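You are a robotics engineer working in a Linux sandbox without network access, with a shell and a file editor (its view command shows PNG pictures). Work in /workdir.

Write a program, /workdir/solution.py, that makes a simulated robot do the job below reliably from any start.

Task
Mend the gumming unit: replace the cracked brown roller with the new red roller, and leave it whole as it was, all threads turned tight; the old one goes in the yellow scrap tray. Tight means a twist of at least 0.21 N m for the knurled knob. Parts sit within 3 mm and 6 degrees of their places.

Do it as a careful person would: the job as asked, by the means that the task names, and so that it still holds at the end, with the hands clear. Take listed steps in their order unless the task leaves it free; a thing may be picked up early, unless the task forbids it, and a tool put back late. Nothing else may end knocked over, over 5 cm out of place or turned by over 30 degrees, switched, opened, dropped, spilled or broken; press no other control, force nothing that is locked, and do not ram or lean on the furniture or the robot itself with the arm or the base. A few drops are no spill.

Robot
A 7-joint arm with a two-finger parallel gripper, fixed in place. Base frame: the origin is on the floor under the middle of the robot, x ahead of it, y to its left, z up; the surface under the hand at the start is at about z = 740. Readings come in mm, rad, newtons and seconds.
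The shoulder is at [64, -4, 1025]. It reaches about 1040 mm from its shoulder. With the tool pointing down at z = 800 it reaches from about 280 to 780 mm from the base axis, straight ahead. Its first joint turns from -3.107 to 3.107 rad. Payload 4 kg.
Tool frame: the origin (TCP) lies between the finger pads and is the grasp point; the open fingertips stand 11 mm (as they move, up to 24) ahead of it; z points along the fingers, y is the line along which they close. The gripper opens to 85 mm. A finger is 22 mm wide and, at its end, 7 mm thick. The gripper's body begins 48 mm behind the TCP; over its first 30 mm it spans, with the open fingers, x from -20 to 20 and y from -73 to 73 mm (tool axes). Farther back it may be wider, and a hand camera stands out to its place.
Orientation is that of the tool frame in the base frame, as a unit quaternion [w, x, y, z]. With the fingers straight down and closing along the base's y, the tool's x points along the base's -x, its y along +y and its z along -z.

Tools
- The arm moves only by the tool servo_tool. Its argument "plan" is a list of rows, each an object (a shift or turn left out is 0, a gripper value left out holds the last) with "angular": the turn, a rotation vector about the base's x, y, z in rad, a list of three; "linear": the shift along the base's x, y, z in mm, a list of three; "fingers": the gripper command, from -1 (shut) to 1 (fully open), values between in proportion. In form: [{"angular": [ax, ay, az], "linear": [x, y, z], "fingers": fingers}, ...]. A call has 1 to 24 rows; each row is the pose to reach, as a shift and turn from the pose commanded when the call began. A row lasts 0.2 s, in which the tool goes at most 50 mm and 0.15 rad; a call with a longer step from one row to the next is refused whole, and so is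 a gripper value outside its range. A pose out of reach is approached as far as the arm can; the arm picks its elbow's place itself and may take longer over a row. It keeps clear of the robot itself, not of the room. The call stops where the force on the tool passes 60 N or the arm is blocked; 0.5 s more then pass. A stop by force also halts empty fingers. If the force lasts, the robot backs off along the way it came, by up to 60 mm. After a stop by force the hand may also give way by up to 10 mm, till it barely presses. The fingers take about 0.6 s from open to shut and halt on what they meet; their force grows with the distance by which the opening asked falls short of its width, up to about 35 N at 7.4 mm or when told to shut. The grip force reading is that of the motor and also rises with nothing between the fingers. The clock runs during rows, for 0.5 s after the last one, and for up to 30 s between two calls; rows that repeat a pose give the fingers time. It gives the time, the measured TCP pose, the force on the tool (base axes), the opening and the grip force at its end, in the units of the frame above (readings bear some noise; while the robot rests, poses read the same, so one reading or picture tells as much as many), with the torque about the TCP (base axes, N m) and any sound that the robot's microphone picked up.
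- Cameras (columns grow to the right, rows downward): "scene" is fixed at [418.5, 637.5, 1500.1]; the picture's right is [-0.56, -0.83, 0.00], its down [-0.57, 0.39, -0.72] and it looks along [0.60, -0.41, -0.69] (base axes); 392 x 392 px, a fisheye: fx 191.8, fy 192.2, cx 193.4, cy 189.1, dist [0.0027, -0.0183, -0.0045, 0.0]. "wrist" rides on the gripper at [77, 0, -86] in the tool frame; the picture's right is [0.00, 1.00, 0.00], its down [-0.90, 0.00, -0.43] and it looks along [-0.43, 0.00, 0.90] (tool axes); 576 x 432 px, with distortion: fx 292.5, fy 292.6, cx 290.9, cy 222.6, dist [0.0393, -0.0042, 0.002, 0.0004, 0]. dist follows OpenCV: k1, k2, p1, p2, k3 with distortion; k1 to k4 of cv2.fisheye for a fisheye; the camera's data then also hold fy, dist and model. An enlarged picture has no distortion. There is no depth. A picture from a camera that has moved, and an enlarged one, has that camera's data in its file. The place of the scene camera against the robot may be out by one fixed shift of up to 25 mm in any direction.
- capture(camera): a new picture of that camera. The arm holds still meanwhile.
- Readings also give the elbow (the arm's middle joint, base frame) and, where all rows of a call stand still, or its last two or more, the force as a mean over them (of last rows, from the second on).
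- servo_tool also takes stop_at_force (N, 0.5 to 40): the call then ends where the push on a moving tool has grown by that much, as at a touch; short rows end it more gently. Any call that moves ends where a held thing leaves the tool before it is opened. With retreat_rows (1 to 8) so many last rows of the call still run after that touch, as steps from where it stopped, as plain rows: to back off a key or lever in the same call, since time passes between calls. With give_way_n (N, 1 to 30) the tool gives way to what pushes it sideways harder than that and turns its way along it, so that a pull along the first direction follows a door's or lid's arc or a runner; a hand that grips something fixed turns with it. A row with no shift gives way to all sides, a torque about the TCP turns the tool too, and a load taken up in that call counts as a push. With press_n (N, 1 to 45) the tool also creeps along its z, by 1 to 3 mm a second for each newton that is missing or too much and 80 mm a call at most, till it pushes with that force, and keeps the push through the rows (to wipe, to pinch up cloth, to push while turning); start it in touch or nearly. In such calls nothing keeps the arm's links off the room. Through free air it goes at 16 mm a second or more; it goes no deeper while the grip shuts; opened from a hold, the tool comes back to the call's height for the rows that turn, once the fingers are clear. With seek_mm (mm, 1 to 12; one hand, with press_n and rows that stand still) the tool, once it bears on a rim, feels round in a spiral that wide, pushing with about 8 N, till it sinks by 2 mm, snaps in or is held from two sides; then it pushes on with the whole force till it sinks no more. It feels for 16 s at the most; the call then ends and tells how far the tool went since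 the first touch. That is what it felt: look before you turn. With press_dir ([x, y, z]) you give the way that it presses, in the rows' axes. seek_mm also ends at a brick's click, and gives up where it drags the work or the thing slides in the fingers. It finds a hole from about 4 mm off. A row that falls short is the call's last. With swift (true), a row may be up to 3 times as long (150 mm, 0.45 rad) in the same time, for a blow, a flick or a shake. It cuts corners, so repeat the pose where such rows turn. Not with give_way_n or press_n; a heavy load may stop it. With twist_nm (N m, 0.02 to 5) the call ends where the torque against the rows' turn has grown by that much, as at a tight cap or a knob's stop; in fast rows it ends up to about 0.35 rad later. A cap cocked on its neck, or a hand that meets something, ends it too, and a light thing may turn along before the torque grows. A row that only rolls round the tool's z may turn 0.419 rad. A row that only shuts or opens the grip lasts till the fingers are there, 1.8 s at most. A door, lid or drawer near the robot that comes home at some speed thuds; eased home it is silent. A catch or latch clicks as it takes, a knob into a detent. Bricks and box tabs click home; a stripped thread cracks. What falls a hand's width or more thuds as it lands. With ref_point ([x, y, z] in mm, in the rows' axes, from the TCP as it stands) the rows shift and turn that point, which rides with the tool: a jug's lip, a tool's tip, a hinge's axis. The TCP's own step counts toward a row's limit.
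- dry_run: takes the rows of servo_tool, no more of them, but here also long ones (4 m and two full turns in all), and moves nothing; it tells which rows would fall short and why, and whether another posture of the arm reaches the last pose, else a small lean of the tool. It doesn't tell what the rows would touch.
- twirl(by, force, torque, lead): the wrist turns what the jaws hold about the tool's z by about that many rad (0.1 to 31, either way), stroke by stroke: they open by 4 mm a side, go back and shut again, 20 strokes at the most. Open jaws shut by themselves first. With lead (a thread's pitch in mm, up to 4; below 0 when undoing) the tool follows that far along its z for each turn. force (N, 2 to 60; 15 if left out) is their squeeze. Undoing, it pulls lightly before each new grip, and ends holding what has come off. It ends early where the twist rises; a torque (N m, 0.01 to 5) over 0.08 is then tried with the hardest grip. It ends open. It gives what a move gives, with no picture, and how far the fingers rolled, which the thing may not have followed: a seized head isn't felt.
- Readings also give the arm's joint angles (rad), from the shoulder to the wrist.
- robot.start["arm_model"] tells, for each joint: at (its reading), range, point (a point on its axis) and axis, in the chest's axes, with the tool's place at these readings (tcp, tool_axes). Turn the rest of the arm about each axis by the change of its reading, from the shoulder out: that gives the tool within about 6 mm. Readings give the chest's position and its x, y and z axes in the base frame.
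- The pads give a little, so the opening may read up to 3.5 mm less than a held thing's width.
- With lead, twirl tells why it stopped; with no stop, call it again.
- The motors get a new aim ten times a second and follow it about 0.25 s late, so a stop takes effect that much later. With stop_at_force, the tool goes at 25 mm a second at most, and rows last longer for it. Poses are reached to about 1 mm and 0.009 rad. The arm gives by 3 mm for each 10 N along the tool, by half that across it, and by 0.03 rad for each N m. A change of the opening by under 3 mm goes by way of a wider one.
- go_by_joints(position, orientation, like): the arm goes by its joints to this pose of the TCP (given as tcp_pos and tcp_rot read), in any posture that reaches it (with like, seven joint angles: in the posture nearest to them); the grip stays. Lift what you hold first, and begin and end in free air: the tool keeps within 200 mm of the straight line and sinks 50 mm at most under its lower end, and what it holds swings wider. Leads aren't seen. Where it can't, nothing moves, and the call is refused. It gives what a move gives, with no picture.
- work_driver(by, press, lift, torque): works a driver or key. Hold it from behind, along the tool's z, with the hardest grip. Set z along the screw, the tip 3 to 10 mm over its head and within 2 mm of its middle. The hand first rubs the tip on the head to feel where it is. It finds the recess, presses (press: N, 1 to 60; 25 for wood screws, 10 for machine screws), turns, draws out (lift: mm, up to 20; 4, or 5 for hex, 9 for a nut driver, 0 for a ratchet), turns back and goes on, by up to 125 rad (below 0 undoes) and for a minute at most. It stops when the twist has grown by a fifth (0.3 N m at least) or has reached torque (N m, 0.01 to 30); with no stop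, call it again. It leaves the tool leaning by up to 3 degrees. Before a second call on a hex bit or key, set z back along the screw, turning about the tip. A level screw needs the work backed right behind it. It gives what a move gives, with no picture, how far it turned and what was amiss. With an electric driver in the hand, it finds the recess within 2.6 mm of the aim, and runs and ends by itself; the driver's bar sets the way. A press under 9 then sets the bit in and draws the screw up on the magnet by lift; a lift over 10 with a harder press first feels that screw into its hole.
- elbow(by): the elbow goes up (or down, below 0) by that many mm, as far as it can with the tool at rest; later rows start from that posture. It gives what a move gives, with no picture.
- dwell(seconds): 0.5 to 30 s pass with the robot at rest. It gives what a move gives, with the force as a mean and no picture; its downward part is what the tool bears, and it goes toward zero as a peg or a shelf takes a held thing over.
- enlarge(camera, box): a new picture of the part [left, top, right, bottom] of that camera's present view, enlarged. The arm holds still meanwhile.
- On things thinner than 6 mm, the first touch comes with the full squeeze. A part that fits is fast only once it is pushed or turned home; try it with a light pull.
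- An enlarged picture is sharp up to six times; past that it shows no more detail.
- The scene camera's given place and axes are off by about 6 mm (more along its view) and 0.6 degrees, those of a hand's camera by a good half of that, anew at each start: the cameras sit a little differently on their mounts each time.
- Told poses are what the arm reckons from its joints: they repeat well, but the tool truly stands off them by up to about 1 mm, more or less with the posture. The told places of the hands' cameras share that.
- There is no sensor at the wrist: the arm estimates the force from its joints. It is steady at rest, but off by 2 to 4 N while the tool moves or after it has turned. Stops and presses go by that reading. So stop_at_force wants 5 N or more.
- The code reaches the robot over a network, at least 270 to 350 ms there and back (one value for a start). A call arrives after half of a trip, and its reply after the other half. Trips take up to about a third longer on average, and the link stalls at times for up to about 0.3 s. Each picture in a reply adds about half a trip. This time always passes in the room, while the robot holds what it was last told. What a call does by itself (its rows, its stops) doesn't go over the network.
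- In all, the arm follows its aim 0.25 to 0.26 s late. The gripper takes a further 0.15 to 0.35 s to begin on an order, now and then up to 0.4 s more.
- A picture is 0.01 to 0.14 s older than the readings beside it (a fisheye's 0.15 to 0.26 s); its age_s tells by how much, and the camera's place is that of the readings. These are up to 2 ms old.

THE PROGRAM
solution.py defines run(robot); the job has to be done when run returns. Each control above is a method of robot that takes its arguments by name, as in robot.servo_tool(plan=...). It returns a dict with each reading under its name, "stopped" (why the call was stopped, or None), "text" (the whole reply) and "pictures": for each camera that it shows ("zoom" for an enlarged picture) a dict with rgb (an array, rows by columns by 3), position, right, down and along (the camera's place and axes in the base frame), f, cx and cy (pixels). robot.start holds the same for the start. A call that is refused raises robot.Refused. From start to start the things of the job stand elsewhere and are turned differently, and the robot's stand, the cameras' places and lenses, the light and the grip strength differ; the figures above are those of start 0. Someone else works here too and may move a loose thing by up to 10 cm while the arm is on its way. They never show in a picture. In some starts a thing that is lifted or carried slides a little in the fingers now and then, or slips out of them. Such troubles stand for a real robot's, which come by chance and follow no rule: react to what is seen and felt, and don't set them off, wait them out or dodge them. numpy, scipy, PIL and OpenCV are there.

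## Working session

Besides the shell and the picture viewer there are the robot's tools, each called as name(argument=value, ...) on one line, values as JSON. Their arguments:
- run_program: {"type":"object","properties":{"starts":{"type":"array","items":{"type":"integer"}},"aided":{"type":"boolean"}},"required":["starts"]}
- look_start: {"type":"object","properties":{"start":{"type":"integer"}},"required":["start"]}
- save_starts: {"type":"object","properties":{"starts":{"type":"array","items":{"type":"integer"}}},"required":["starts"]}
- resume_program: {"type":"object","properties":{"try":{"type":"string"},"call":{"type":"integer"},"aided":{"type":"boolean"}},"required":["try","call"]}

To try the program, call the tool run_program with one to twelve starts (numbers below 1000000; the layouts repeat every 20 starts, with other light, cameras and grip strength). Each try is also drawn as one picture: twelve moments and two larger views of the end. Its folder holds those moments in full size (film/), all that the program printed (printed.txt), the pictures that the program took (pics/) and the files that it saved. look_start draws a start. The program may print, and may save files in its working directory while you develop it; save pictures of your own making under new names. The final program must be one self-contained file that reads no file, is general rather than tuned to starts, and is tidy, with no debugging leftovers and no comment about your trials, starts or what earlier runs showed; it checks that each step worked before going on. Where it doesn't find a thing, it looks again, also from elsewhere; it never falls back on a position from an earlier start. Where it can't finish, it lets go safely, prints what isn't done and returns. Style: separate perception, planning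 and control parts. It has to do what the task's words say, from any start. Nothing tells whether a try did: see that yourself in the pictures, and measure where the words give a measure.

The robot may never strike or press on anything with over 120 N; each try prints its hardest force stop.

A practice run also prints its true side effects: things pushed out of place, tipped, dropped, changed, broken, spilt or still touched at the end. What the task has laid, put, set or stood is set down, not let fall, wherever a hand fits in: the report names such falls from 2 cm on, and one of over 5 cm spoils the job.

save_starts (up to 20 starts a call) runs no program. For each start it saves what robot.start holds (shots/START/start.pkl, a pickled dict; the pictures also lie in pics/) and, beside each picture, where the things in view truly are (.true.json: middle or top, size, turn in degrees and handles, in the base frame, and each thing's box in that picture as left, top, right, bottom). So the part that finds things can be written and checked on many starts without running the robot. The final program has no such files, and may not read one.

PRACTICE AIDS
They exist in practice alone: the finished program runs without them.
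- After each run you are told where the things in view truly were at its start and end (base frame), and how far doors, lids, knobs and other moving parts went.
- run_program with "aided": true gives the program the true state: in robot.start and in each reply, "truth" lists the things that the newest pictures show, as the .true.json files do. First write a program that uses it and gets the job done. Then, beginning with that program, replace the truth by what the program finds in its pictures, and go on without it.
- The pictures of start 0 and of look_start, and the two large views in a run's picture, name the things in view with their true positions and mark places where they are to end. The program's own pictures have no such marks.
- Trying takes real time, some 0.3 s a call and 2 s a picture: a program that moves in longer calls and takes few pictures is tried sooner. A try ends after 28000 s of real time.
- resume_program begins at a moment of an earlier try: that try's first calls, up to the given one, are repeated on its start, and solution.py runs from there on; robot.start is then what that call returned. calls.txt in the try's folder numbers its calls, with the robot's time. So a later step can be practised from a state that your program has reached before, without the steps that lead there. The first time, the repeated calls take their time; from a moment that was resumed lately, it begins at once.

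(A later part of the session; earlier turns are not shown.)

View /workdir/pics/all_wrist.png

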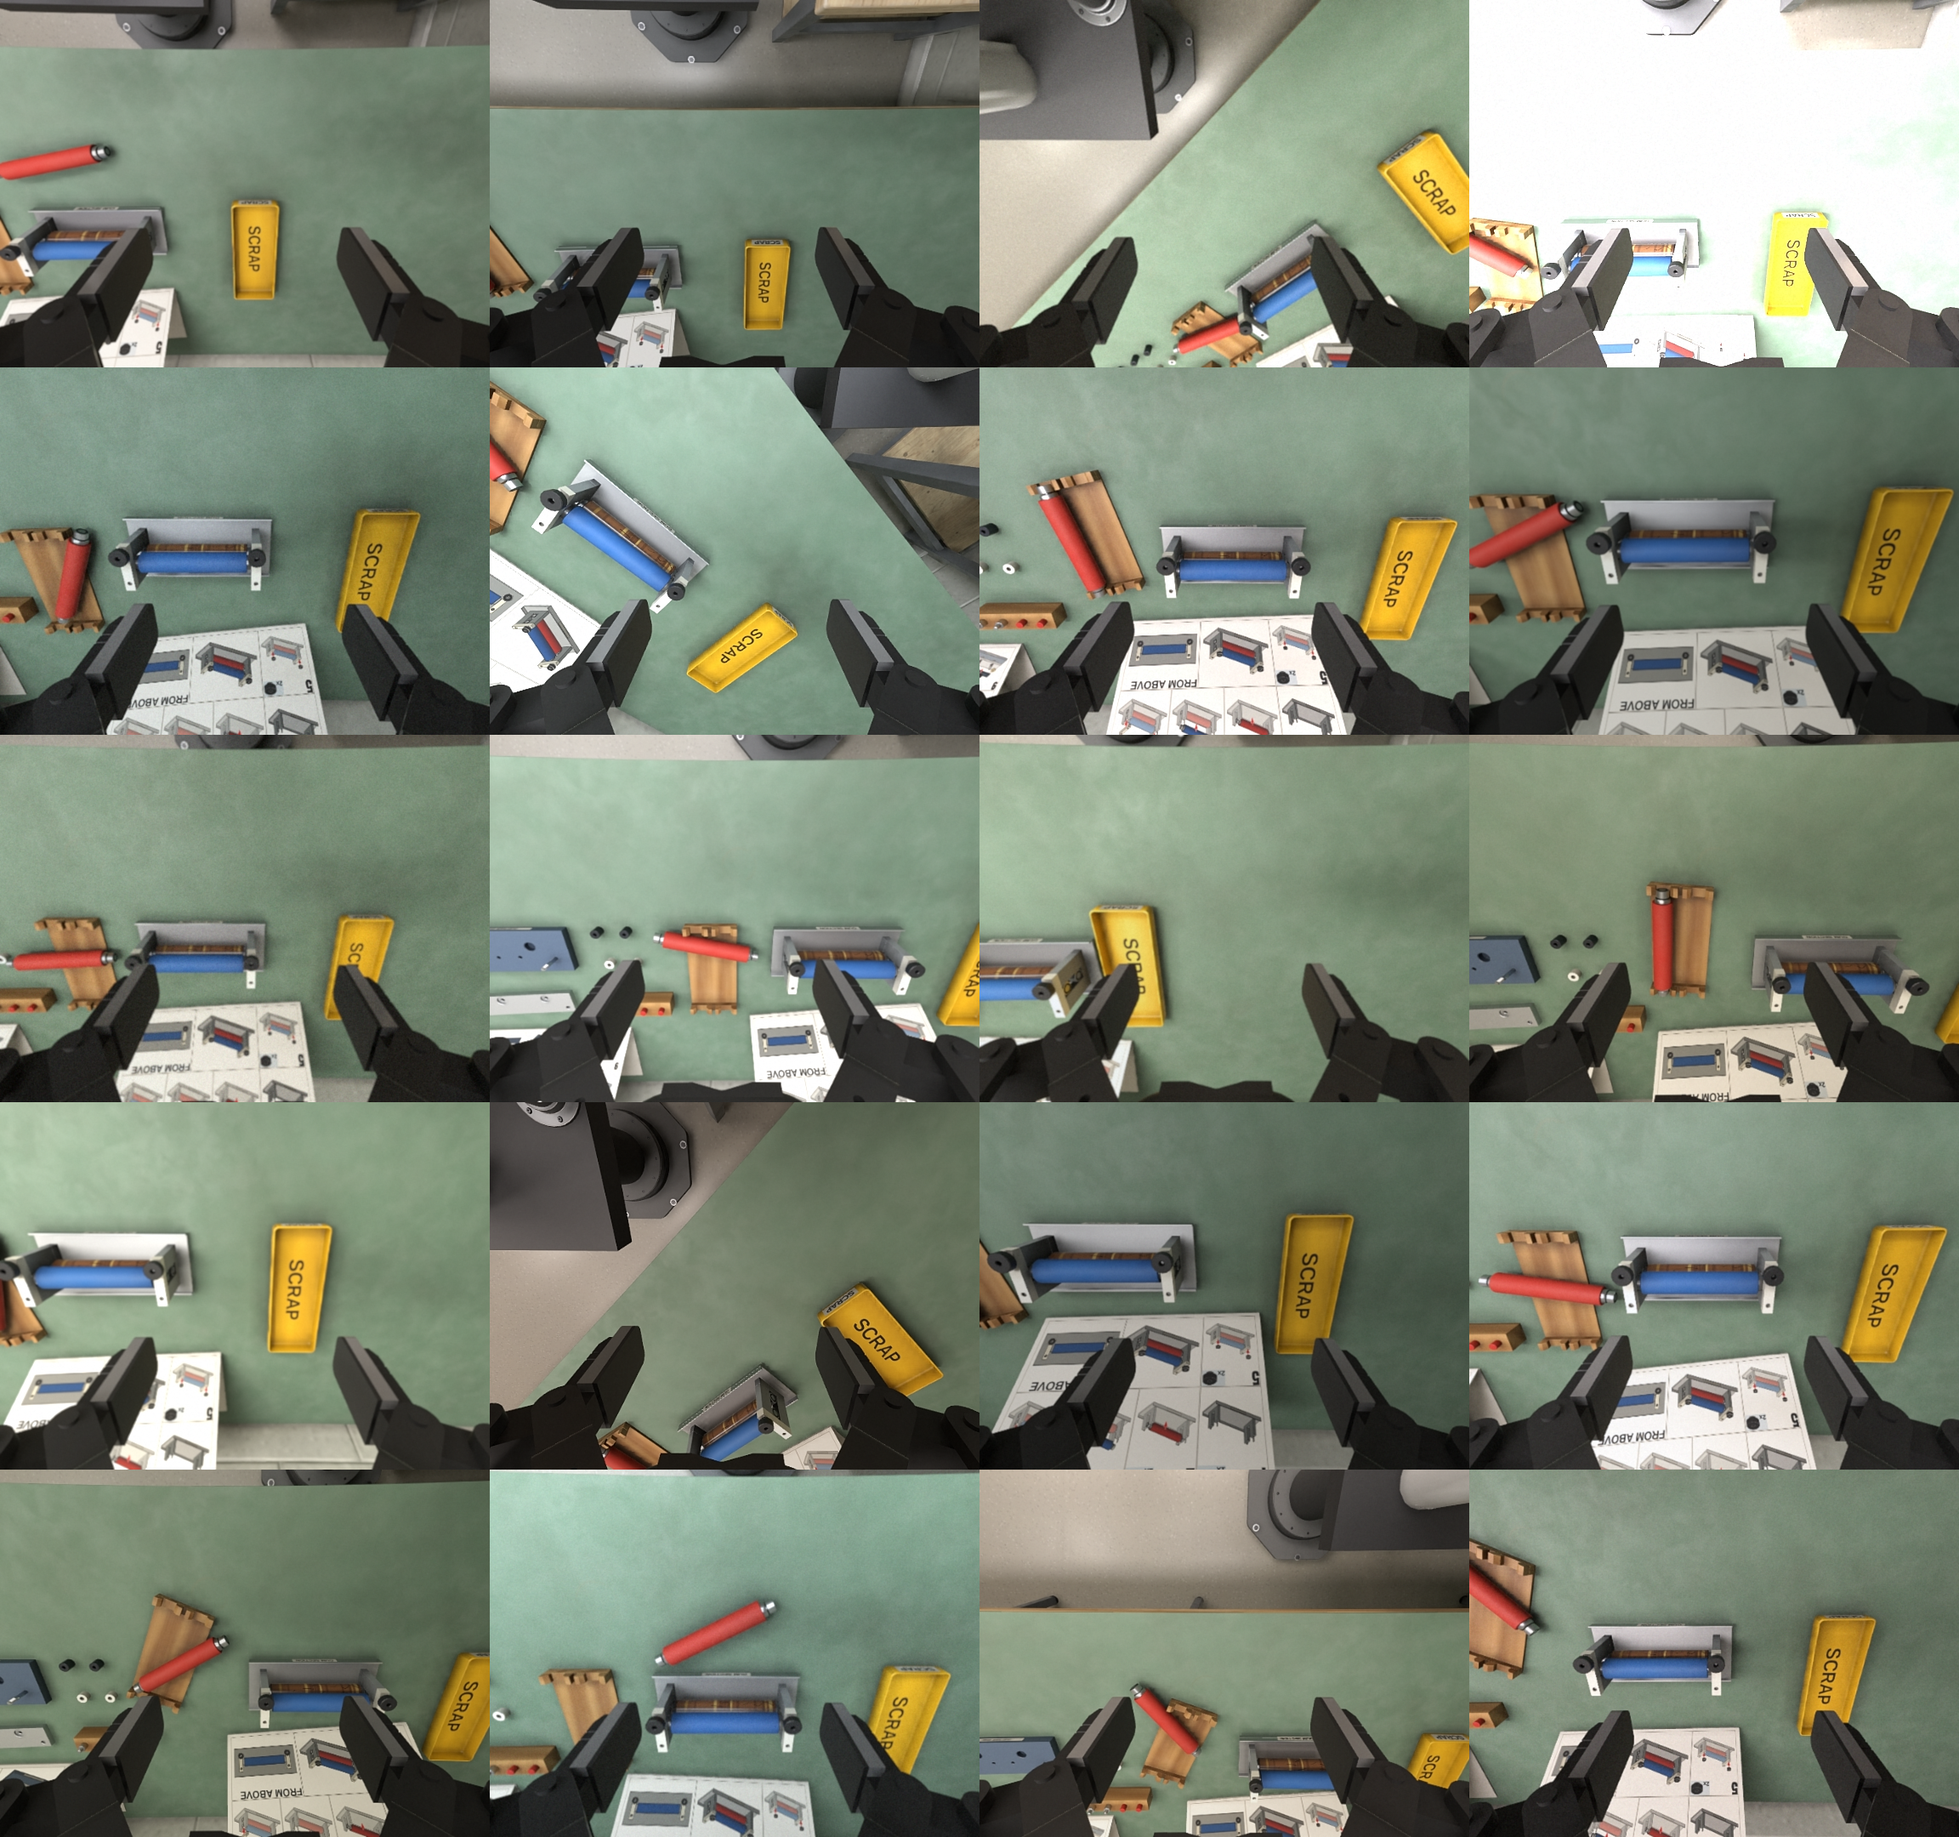

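View /workdir/pics/all_scene.png

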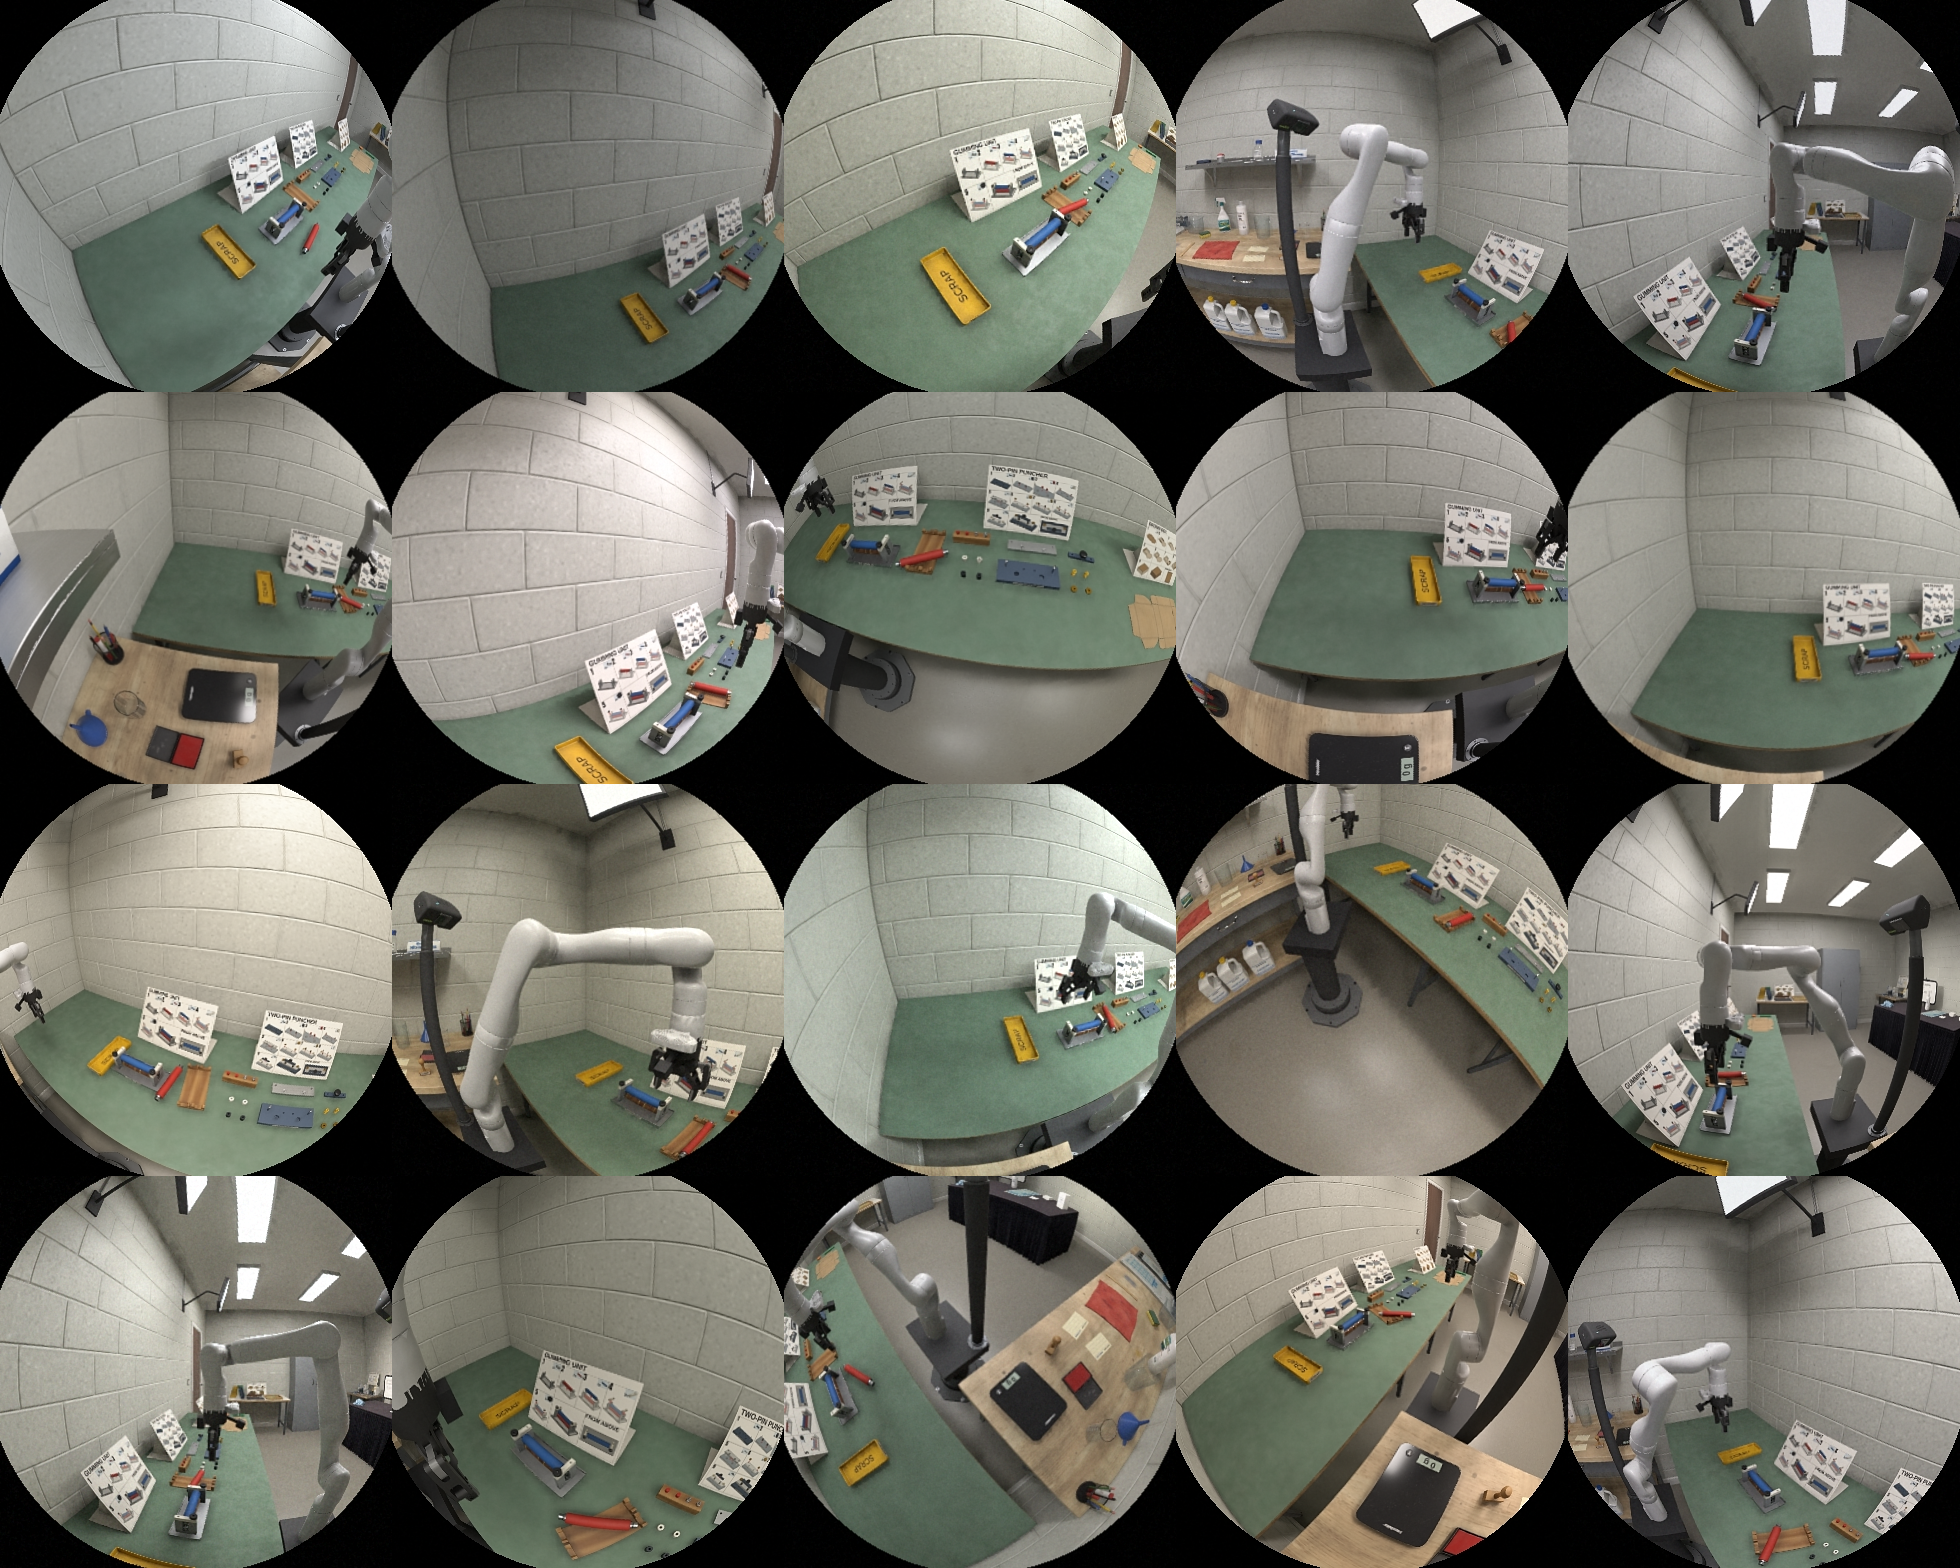

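```bash
cd /workdir; mkdir -p dev; cat > dev/base.py <<'E'
import numpy as np, cv2
from scipy.spatial.transform import Rotation as Rot
from PIL import Image

def q2R(q): return Rot.from_quat([q[1],q[2],q[3],q[0]]).as_matrix()
def R2q(R):
    q=Rot.from_matrix(R).as_quat(); return [float(q[3]),float(q[0]),float(q[1]),float(q[2])]
def Rz(a): return Rot.from_rotvec([0,0,a]).as_matrix()
def Ry(a): return Rot.from_rotvec([0,a,0]).as_matrix()
def Rx(a): return Rot.from_rotvec([a,0,0]).as_matrix()
DOWN=np.diag([-1.,1,-1])
class Arm:
    def __init__(s,robot):
        s.r=robot; s.last=robot.start
        s.p=np.array(s.last['tcp_pos'],float); s.R=q2R(s.last['tcp_rot'])
    def sync(s):
        s.p=np.array(s.last['tcp_pos'],float); s.R=q2R(s.last['tcp_rot'])
    def show(s,tag=''):
        l=s.last
        print(tag,'t',l['time'],'p',l['tcp_pos'],'q',l['tcp_rot'],'F',l['force'],'M',l['moment'],'w',l['gripper_width'],'g',l['grasp_force'],'stop',l['stopped'])
    def move(s,p=None,R=None,f=None,step=40,astep=0.14,hold=0,**kw):
        p=s.p if p is None else np.array(p,float); R=s.R if R is None else R
        while True:
            d=p-s.p; rv=Rot.from_matrix(R@s.R.T).as_rotvec()
            n=max(1,int(np.ceil(max(np.linalg.norm(d)/step,np.linalg.norm(rv)/astep))))
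            m=min(n,24-hold)
            rows=[dict(linear=(d*(i+1)/n).tolist(),angular=(rv*(i+1)/n).tolist()) for i in range(m)]
            if m==n: rows+= [dict(rows[-1]) for _ in range(hold)]
            if f is not None:
                for r in rows: r['fingers']=f
            s.last=s.r.servo_tool(plan=rows,**kw)
            if s.last['stopped']:
                s.sync(); return s.last
            s.p=s.p+d*m/n; s.R=Rot.from_rotvec(rv*m/n).as_matrix()@s.R
            if m==n: return s.last
    def cap(s,name=None):
        r=s.r.capture(camera='wrist'); return r['pictures']['wrist']
    def zoom(s,box):
        return s.r.enlarge(camera='wrist',box=list(box))['pictures']['zoom']
E
cat > dev/e1.py <<'E'
def run(robot):
    a=Arm(robot)
    print([m for m in dir(robot) if not m.startswith('_')])
    r=a.move([480,-50,1050],Ry(-0.7)@DOWN)
    print(r['text']); print(r.keys(), r['pictures'].keys())
    a.cap()
    z=a.zoom([100,40,476,322]); print({k:(v if k!='rgb' else v.shape) for k,v in z.items()})
    a.move([600,-90,960],DOWN); a.show()
    a.cap()
    a.zoom([100,60,476,342])
    a.move([570,15,900],DOWN); a.show()
    a.cap()
    a.zoom([190,100,390,250])
    a.move([450,15,900],DOWN); a.show()
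    a.move([450,15,820],Ry(-0.8)@DOWN); a.show()
    a.cap()
    a.move([450,-90,920],Ry(-0.8)@DOWN); a.show()
    a.cap()
    a.move([580,-40,920],Rz(np.pi/2)@DOWN); a.show()
    a.cap()
    a.move([580,-60,900],Rz(np.pi/2)@Ry(-0.5)@DOWN); a.show()
    a.cap()
E
cat dev/base.py dev/e1.py > solution.py
```

```text
(no output)
```

run_program(starts=[4], aided=true)

```text
start 4: the program ran to its end; ended at 23 s after 18 calls; force stops 0; side effects: none; picture: runs/003_start4/film.png
truly, at the start (base frame, mm): red roller middle [644.0, -346.0, 764.0], turned -25.0 degrees; blue roller middle [580.0, -90.0, 814.0], turned -90.0 degrees; bearing keeper middle [580.0, 15.0, 833.0], turned -90.0 degrees; bearing keeper middle [580.0, -195.0, 833.0], turned -90.0 degrees; knurled knob middle [553.0, 15.0, 849.0], turned -90.0 degrees; knurled knob middle [553.0, -195.0, 849.0], turned -90.0 degrees; cracked brown roller middle [580.0, -90.0, 778.0], turned -90.0 degrees; scrap top [640.0, 250.0, 744.0], turned -90.0 degrees; roller frame middle [580.0, -90.0, 796.0], turned -90.0 degrees
truly, at the end (base frame, mm): red roller middle [644.0, -346.0, 764.0], turned -25.0 degrees; blue roller middle [580.0, -90.0, 814.0], turned -90.0 degrees; bearing keeper middle [580.0, 15.0, 833.0], turned -90.0 degrees; bearing keeper middle [580.0, -195.0, 833.0], turned -90.0 degrees; knurled knob middle [553.0, 15.0, 849.0], turned -90.0 degrees; cracked brown roller middle [580.0, -90.0, 778.0], turned -90.0 degrees; scrap top [640.0, 250.0, 744.0], turned -90.0 degrees; roller frame middle [580.0, -90.0, 796.0], turned -90.0 degrees; roller leaflet middle [893.0, -63.0, 873.0], turned -83.0 degrees; yellow scrap tray middle [640.0, 250.0, 755.0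], turned -90.0 degrees; roller cradle middle [661.0, -384.0, 755.0], turned 2.0 degrees
['Refused', 'start']
time: 1.8
tcp_pos: [479.6, -50.8, 1050.0]
tcp_rot: [0.344, 0.0, 0.939, 0.001]
force: [0.7, -1.1, 0.2]
moment: [0.02, 0.15, -0.06]
gripper_width: 85.2
grasp_force: 0.0
joint angles: [1.55, 0.358, 2.199, 2.231, -1.058, 0.771, -1.881]
elbow: [78.7, 152.1, 1416.8]
joints allow a turn about the tool's z of: [1.396, -1.745]
chest position: [0.2, 0.3, 1024.9]
chest axes: [[1.0, 0.0, 0.0], [0.0, 1.0, 0.0], [0.0, 0.0, 1.0]]
dict_keys(['stopped', 'text', 'time', 'tcp_pos', 'tcp_rot', 'force', 'moment', 'gripper_width', 'grasp_force', 'joint angles', 'elbow', "joints allow a turn about the tool's z of", 'chest position', 'chest axes', 'truth', 'pictures']) dict_keys([])
{'position': array([ 364.8,  -50.8, 1066.8]), 'right': array([ 6.e-04,  1.e+00, -7.e-04]), 'down': array([4.107e-01, 4.000e-04, 9.118e-01]), 'along': array([ 9.118e-01, -9.000e-04, -4.107e-01]), 'f': 454.9, 'cx': 292.5, 'cy': 281.2, 'age_s': 0.045, 'rgb': (435, 576, 3)}
 t 5.2 p [599.5, -90.4, 959.9] q [0.001, 0.0, 1.0, -0.001] F [-0.1, -0.9, 0.4] M [0.04, 0.09, 0.07] w 85.2 g 0.0 stop None
 t 7.8 p [569.3, 14.4, 899.3] q [0.0, 0.001, 1.0, -0.003] F [1.3, -0.9, 1.0] M [0.19, 0.17, 0.01] w 85.2 g 0.2 stop None
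 t 10.4 p [449.4, 15.0, 900.4] q [0.002, 0.0, 1.0, 0.0] F [0.3, 0.4, -0.2] M [-0.02, 0.06, -0.02] w 85.2 g 0.1 stop None
 t 13.3 p [449.6, 14.8, 847.0] q [0.26, 0.002, 0.965, 0.0] F [-0.5, -0.5, 1.0] M [-0.07, 0.11, 0.07] w 85.2 g 0.0 stop None
 t 16.4 p [450.2, -90.3, 947.2] q [0.261, 0.0, 0.965, 0.001] F [-0.9, -2.1, 0.8] M [0.23, 0.06, 0.13] w 85.2 g 0.0 stop None
 t 20.4 p [579.8, -40.1, 947.3] q [-0.097, -0.7, 0.701, -0.095] F [-2.7, -4.0, 1.0] M [0.81, -0.38, 0.12] w 85.2 g 0.0 stop None
 t 22.7 p [579.8, -60.2, 927.0] q [-0.079, 0.703, -0.702, -0.079] F [-3.3, -2.9, 1.6] M [0.84, -0.18, -0.04] w 85.2 g 0.1 stop None
```

```bash
cd /workdir; ls runs/003_start4 runs/003_start4/pics; cat runs/003_start4/calls.txt | cut -c1-300
```

```text
runs/003_start4:
calls.txt
film
film.png
pics
printed.txt
solution.py

runs/003_start4/pics:
000_scene.json
000_scene.png
000_wrist.json
000_wrist.png
002_wrist.json
002_wrist.png
003_zoom.json
003_zoom.png
006_wrist.json
006_wrist.png
007_zoom.json
007_zoom.png
009_wrist.json
009_wrist.png
010_zoom.json
010_zoom.png
014_wrist.json
014_wrist.png
017_wrist.json
017_wrist.png
019_wrist.json
019_wrist.png
022_wrist.json
022_wrist.png
1 1.8 s servo_tool
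2 2.1 s capture
3 2.6 s enlarge
4 5.2 s servo_tool
5 5.5 s capture
6 6.0 s enlarge
7 7.8 s servo_tool
8 8.2 s capture
9 8.7 s enlarge
10 10.4 s servo_tool
11 13.3 s servo_tool
12 13.7 s capture
13 16.4 s servo_tool
14 16.8 s capture
15 20.4 s servo_tool
16 20.7 s capture
17 22.7 s servo_tool
18 23.0 s capture
```

View /workdir/runs/003_start4/film.png

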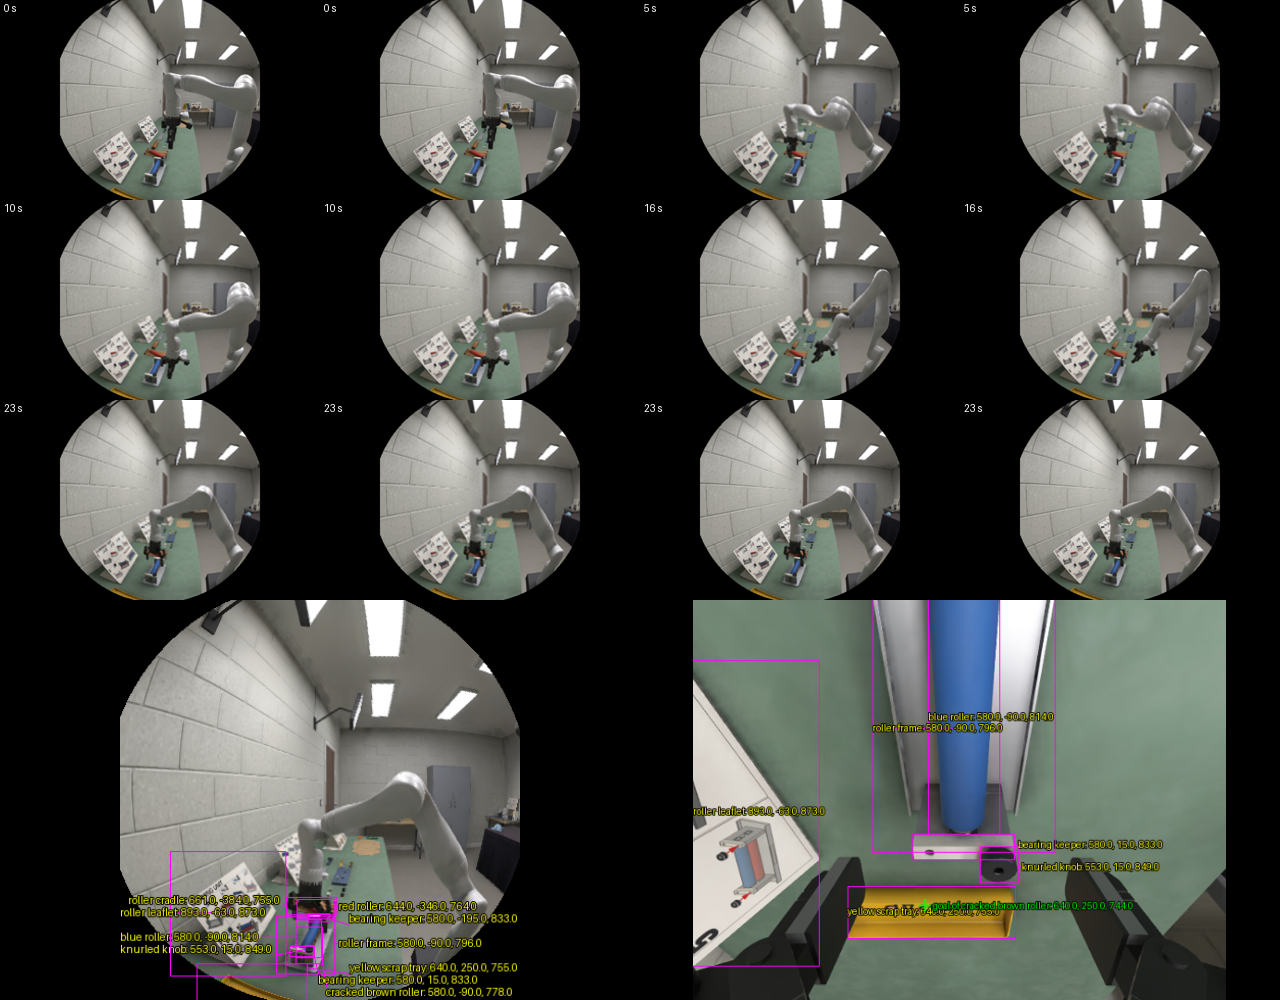

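```bash
cd /workdir; cat > dev/mos.py <<'E'
import sys,numpy as np,cv2
from PIL import Image
out=sys.argv[1]; w=int(sys.argv[2]); fs=sys.argv[3:]
ims=[]
for f in fs:
    i=np.array(Image.open(f).convert('RGB')); c=np.zeros((436,576,3),np.uint8)
    s=min(576/i.shape[1],436/i.shape[0],1) 
    if s<1: i=cv2.resize(i,None,fx=s,fy=s,interpolation=cv2.INTER_AREA)
    c[:i.shape[0],:i.shape[1]]=i[:436,:576]
    cv2.putText(c,'/'.join(f.split('/')[-3:]).replace('pics/',''),(4,14),0,0.45,(255,0,255),1); ims.append(c)
while len(ims)%w: ims.append(np.zeros_like(ims[0]))
Image.fromarray(np.vstack([np.hstack(ims[i:i+w]) for i in range(0,len(ims),w)])).save(out)
E
P=runs/003_start4/pics; python3 dev/mos.py pics/m.png 3 $P/003_zoom.png $P/006_wrist.png $P/007_zoom.png $P/009_wrist.png $P/010_zoom.png $P/014_wrist.png $P/017_wrist.png $P/019_wrist.png $P/022_wrist.png
```

```text
(no output)
```

View /workdir/pics/m.png

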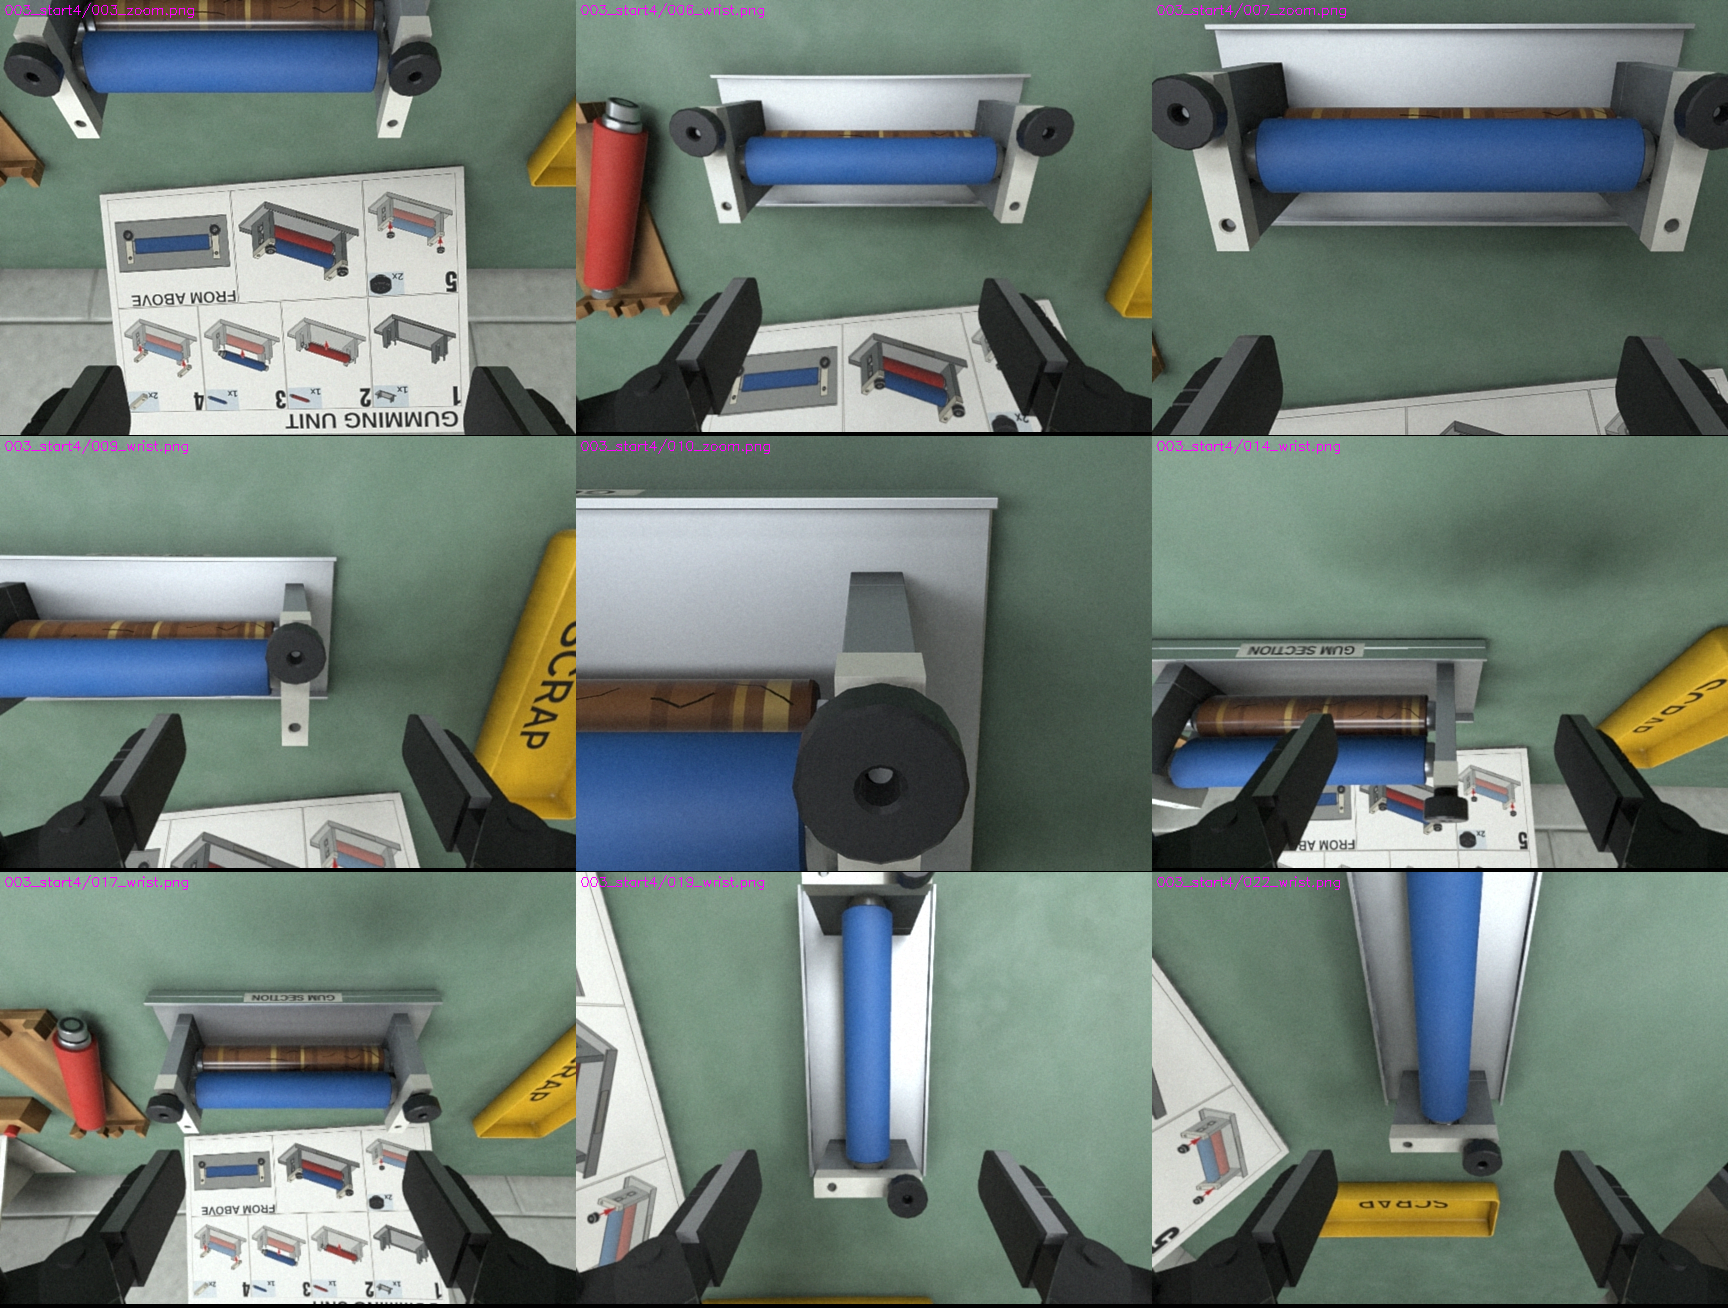

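```bash
cd /workdir; cat > dev/e2.py <<'E'
def proj(c,P):
    d=np.array(P,float)-c['position']; z=d@c['along']
    return np.array([c['cx']+c['f']*(d@c['right'])/z, c['cy']+c['f']*(d@c['down'])/z])
def zoomat(a,c,P,w):
    u,v=proj(c,P); h=w*0.75
    u=np.clip(u,w/2,576-w/2); v=np.clip(v,h/2,432-h/2)
    return a.zoom([int(u-w/2),int(v-h/2),int(u+w/2),int(v+h/2)])
def run(robot):
    a=Arm(robot)
    a.move([640,-70,1040],Ry(-0.55)@DOWN); a.show()
    c=a.cap()
    for y in (-190,-70,50):
        for P in ([900,y,930],[840,y,810]):
            zoomat(a,c,P,150)
    a.move([600,-90,960],DOWN)
    a.move([580,-30,900],Rz(np.pi/2)@Ry(-0.2)@DOWN); a.show()
    c=a.cap()
    zoomat(a,c,[580,15,825],150)
    a.move([580,110,960],Rz(np.pi/2)@DOWN); a.show()
    a.move([580,110,900],Rz(-np.pi/2)@Ry(-0.3)@DOWN); a.show()
    c=a.cap()
    zoomat(a,c,[580,15,810],250)
E
cat dev/base.py dev/e2.py > solution.py
```

```text
(no output)
```

run_program(starts=[4], aided=true)

```text
start 4: the program ran to its end; ended at 19 s after 16 calls; force stops 0; side effects: none; picture: runs/004_start4/film.png
truly, at the start (base frame, mm): red roller middle [644.0, -346.0, 764.0], turned -25.0 degrees; blue roller middle [580.0, -90.0, 814.0], turned -90.0 degrees; bearing keeper middle [580.0, 15.0, 833.0], turned -90.0 degrees; bearing keeper middle [580.0, -195.0, 833.0], turned -90.0 degrees; knurled knob middle [553.0, 15.0, 849.0], turned -90.0 degrees; knurled knob middle [553.0, -195.0, 849.0], turned -90.0 degrees; cracked brown roller middle [580.0, -90.0, 778.0], turned -90.0 degrees; scrap top [640.0, 250.0, 744.0], turned -90.0 degrees; roller frame middle [580.0, -90.0, 796.0], turned -90.0 degrees
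truly, at the end (base frame, mm): red roller middle [644.0, -346.0, 764.0], turned -25.0 degrees; blue roller middle [580.0, -90.0, 814.0], turned -90.0 degrees; bearing keeper middle [580.0, 15.0, 833.0], turned -90.0 degrees; bearing keeper middle [580.0, -195.0, 833.0], turned -90.0 degrees; knurled knob middle [553.0, 15.0, 849.0], turned -90.0 degrees; knurled knob middle [553.0, -195.0, 849.0], turned -90.0 degrees; cracked brown roller middle [580.0, -90.0, 778.0], turned -90.0 degrees; scrap top [640.0, 250.0, 744.0], turned -90.0 degrees; yellow scrap tray middle [640.0, 250.0, 755.0], turned -90.0 degrees; roller frame middle [580.0, -90.0, 796.0], turned -90.0 degrees; roller leaflet middle [893.0, -63.0, 873.0], turned -83.0 degrees
 t 2.1 p [639.9, -70.5, 1040.2] q [0.27, -0.002, 0.963, 0.0] F [-0.2, -0.6, 1.5] M [-0.07, 0.11, -0.07] w 85.2 g 0.0 stop None
 t 10.7 p [580.1, -30.2, 900.3] q [-0.071, 0.705, -0.702, -0.07] F [-3.1, -3.1, 2.7] M [0.75, -0.27, -0.16] w 85.2 g 0.1 stop None
 t 13.4 p [579.3, 109.1, 960.2] q [-0.001, -0.707, 0.707, -0.001] F [-2.9, -4.3, 2.2] M [0.92, -0.25, 0.04] w 85.2 g 0.0 stop None
 t 18.2 p [578.9, 109.4, 918.6] q [0.094, 0.284, 0.95, -0.091] F [1.6, 0.7, 0.3] M [-0.49, 0.23, 0.15] w 85.2 g 0.0 stop None
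```

```bash
cd /workdir; P=runs/004_start4/pics; ls $P | grep png; python3 -c "
from PIL import Image
import glob
for f in sorted(glob.glob('$P/*zoom.png'))[:6]: Image.open(f).rotate(180).save('pics/r_'+f.split('/')[-1])
"; python3 dev/mos.py pics/m.png 3 pics/r_007_zoom.png pics/r_005_zoom.png pics/r_003_zoom.png pics/r_008_zoom.png pics/r_006_zoom.png pics/r_004_zoom.png $(ls $P/*zoom.png | tail -2)
```

```text
000_scene.png
000_wrist.png
002_wrist.png
003_zoom.png
004_zoom.png
005_zoom.png
006_zoom.png
007_zoom.png
009_zoom.png
013_wrist.png
014_zoom.png
018_wrist.png
019_zoom.pngTraceback (most recent call last):
  File "/workdir/dev/mos.py", line 6, in <module>
    i=np.array(Image.open(f).convert('RGB')); c=np.zeros((436,576,3),np.uint8)
               ~~~~~~~~~~^^^
    fp = builtins.open(filename, "rb")
FileNotFoundError: [Errno 2] No such file or directory: 'pics/r_008_zoom.png'
```

View /workdir/pics/m.png

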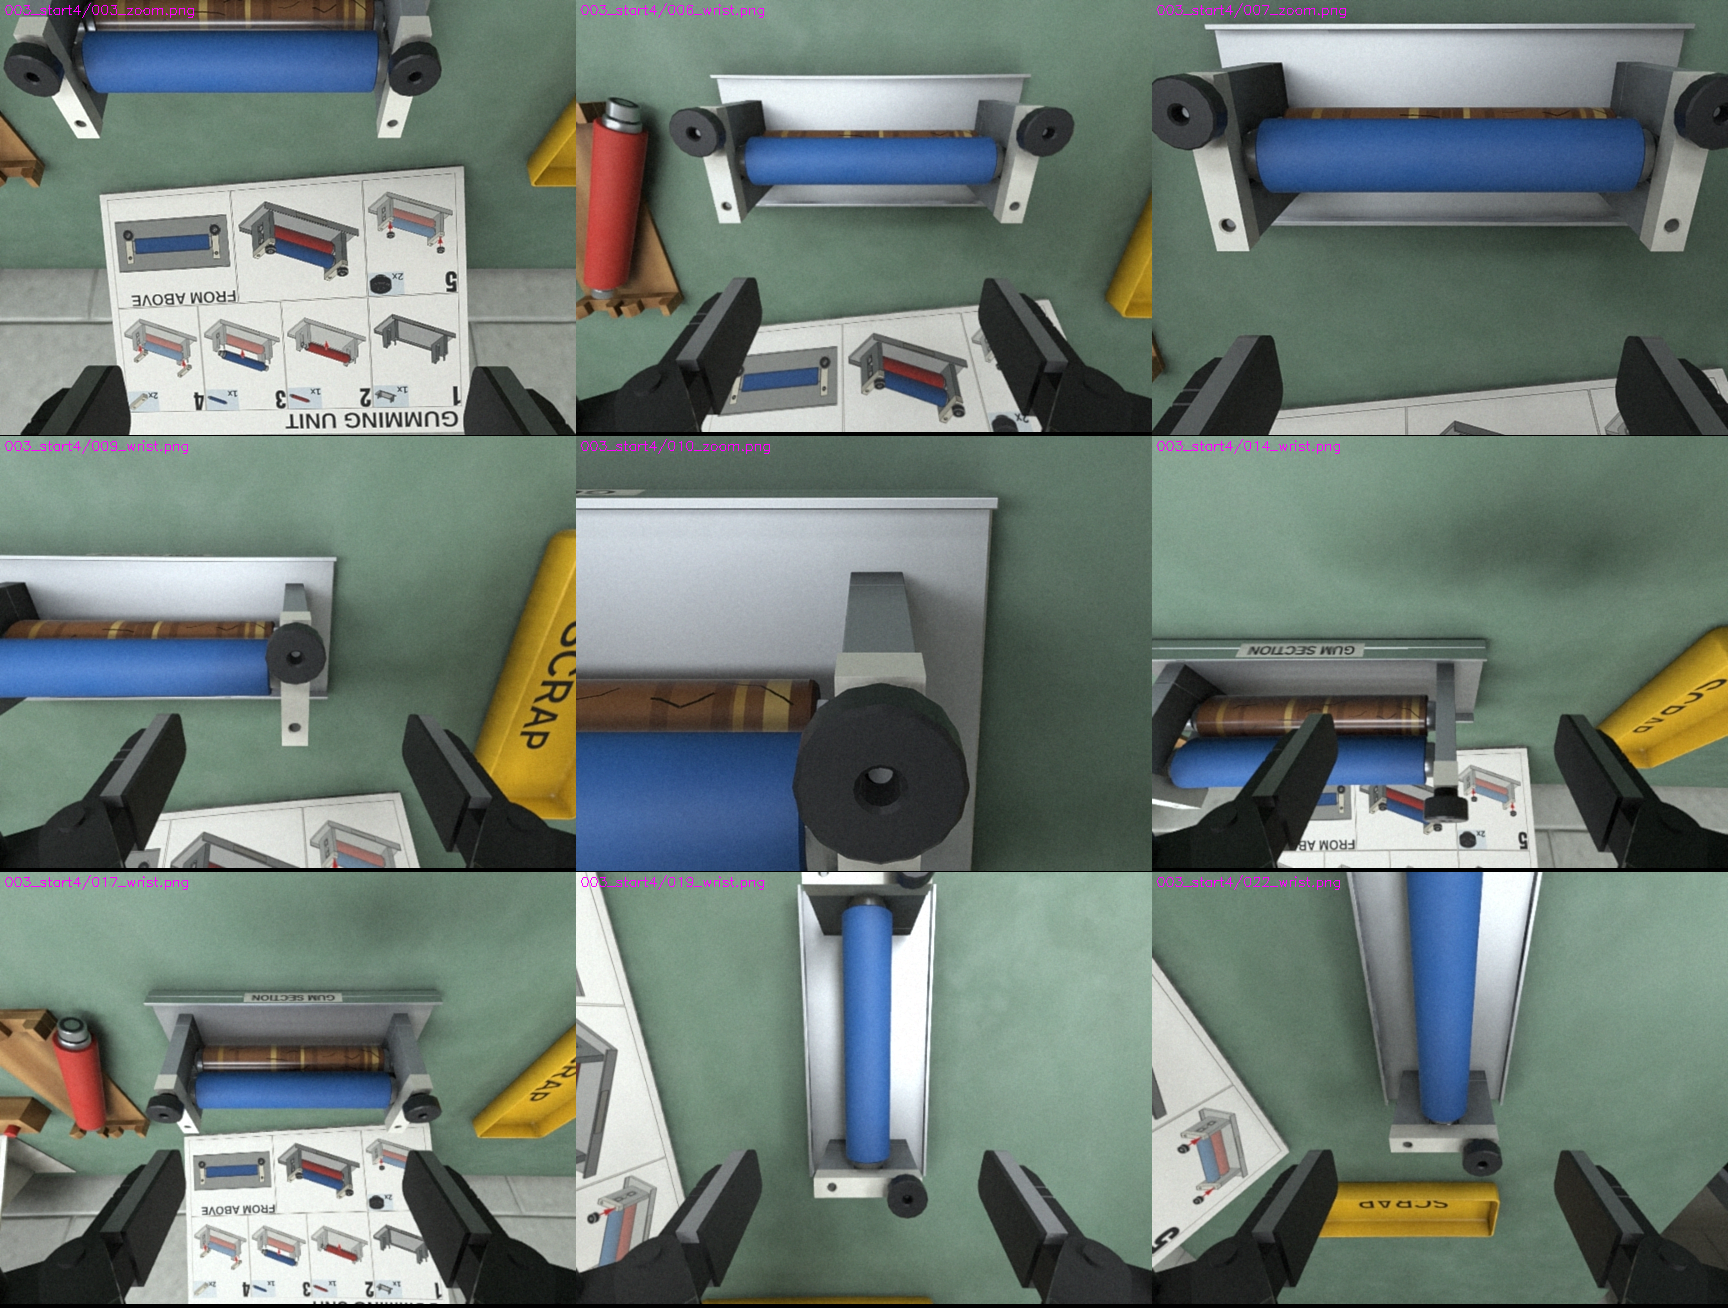

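```bash
cd /workdir; P=runs/004_start4/pics; python3 dev/mos.py pics/m.png 3 pics/r_007_zoom.png pics/r_005_zoom.png pics/r_003_zoom.png pics/r_009_zoom.png pics/r_006_zoom.png pics/r_004_zoom.png $(ls $P/*zoom.png | tail -2) && echo ok
```

```text
ok
```

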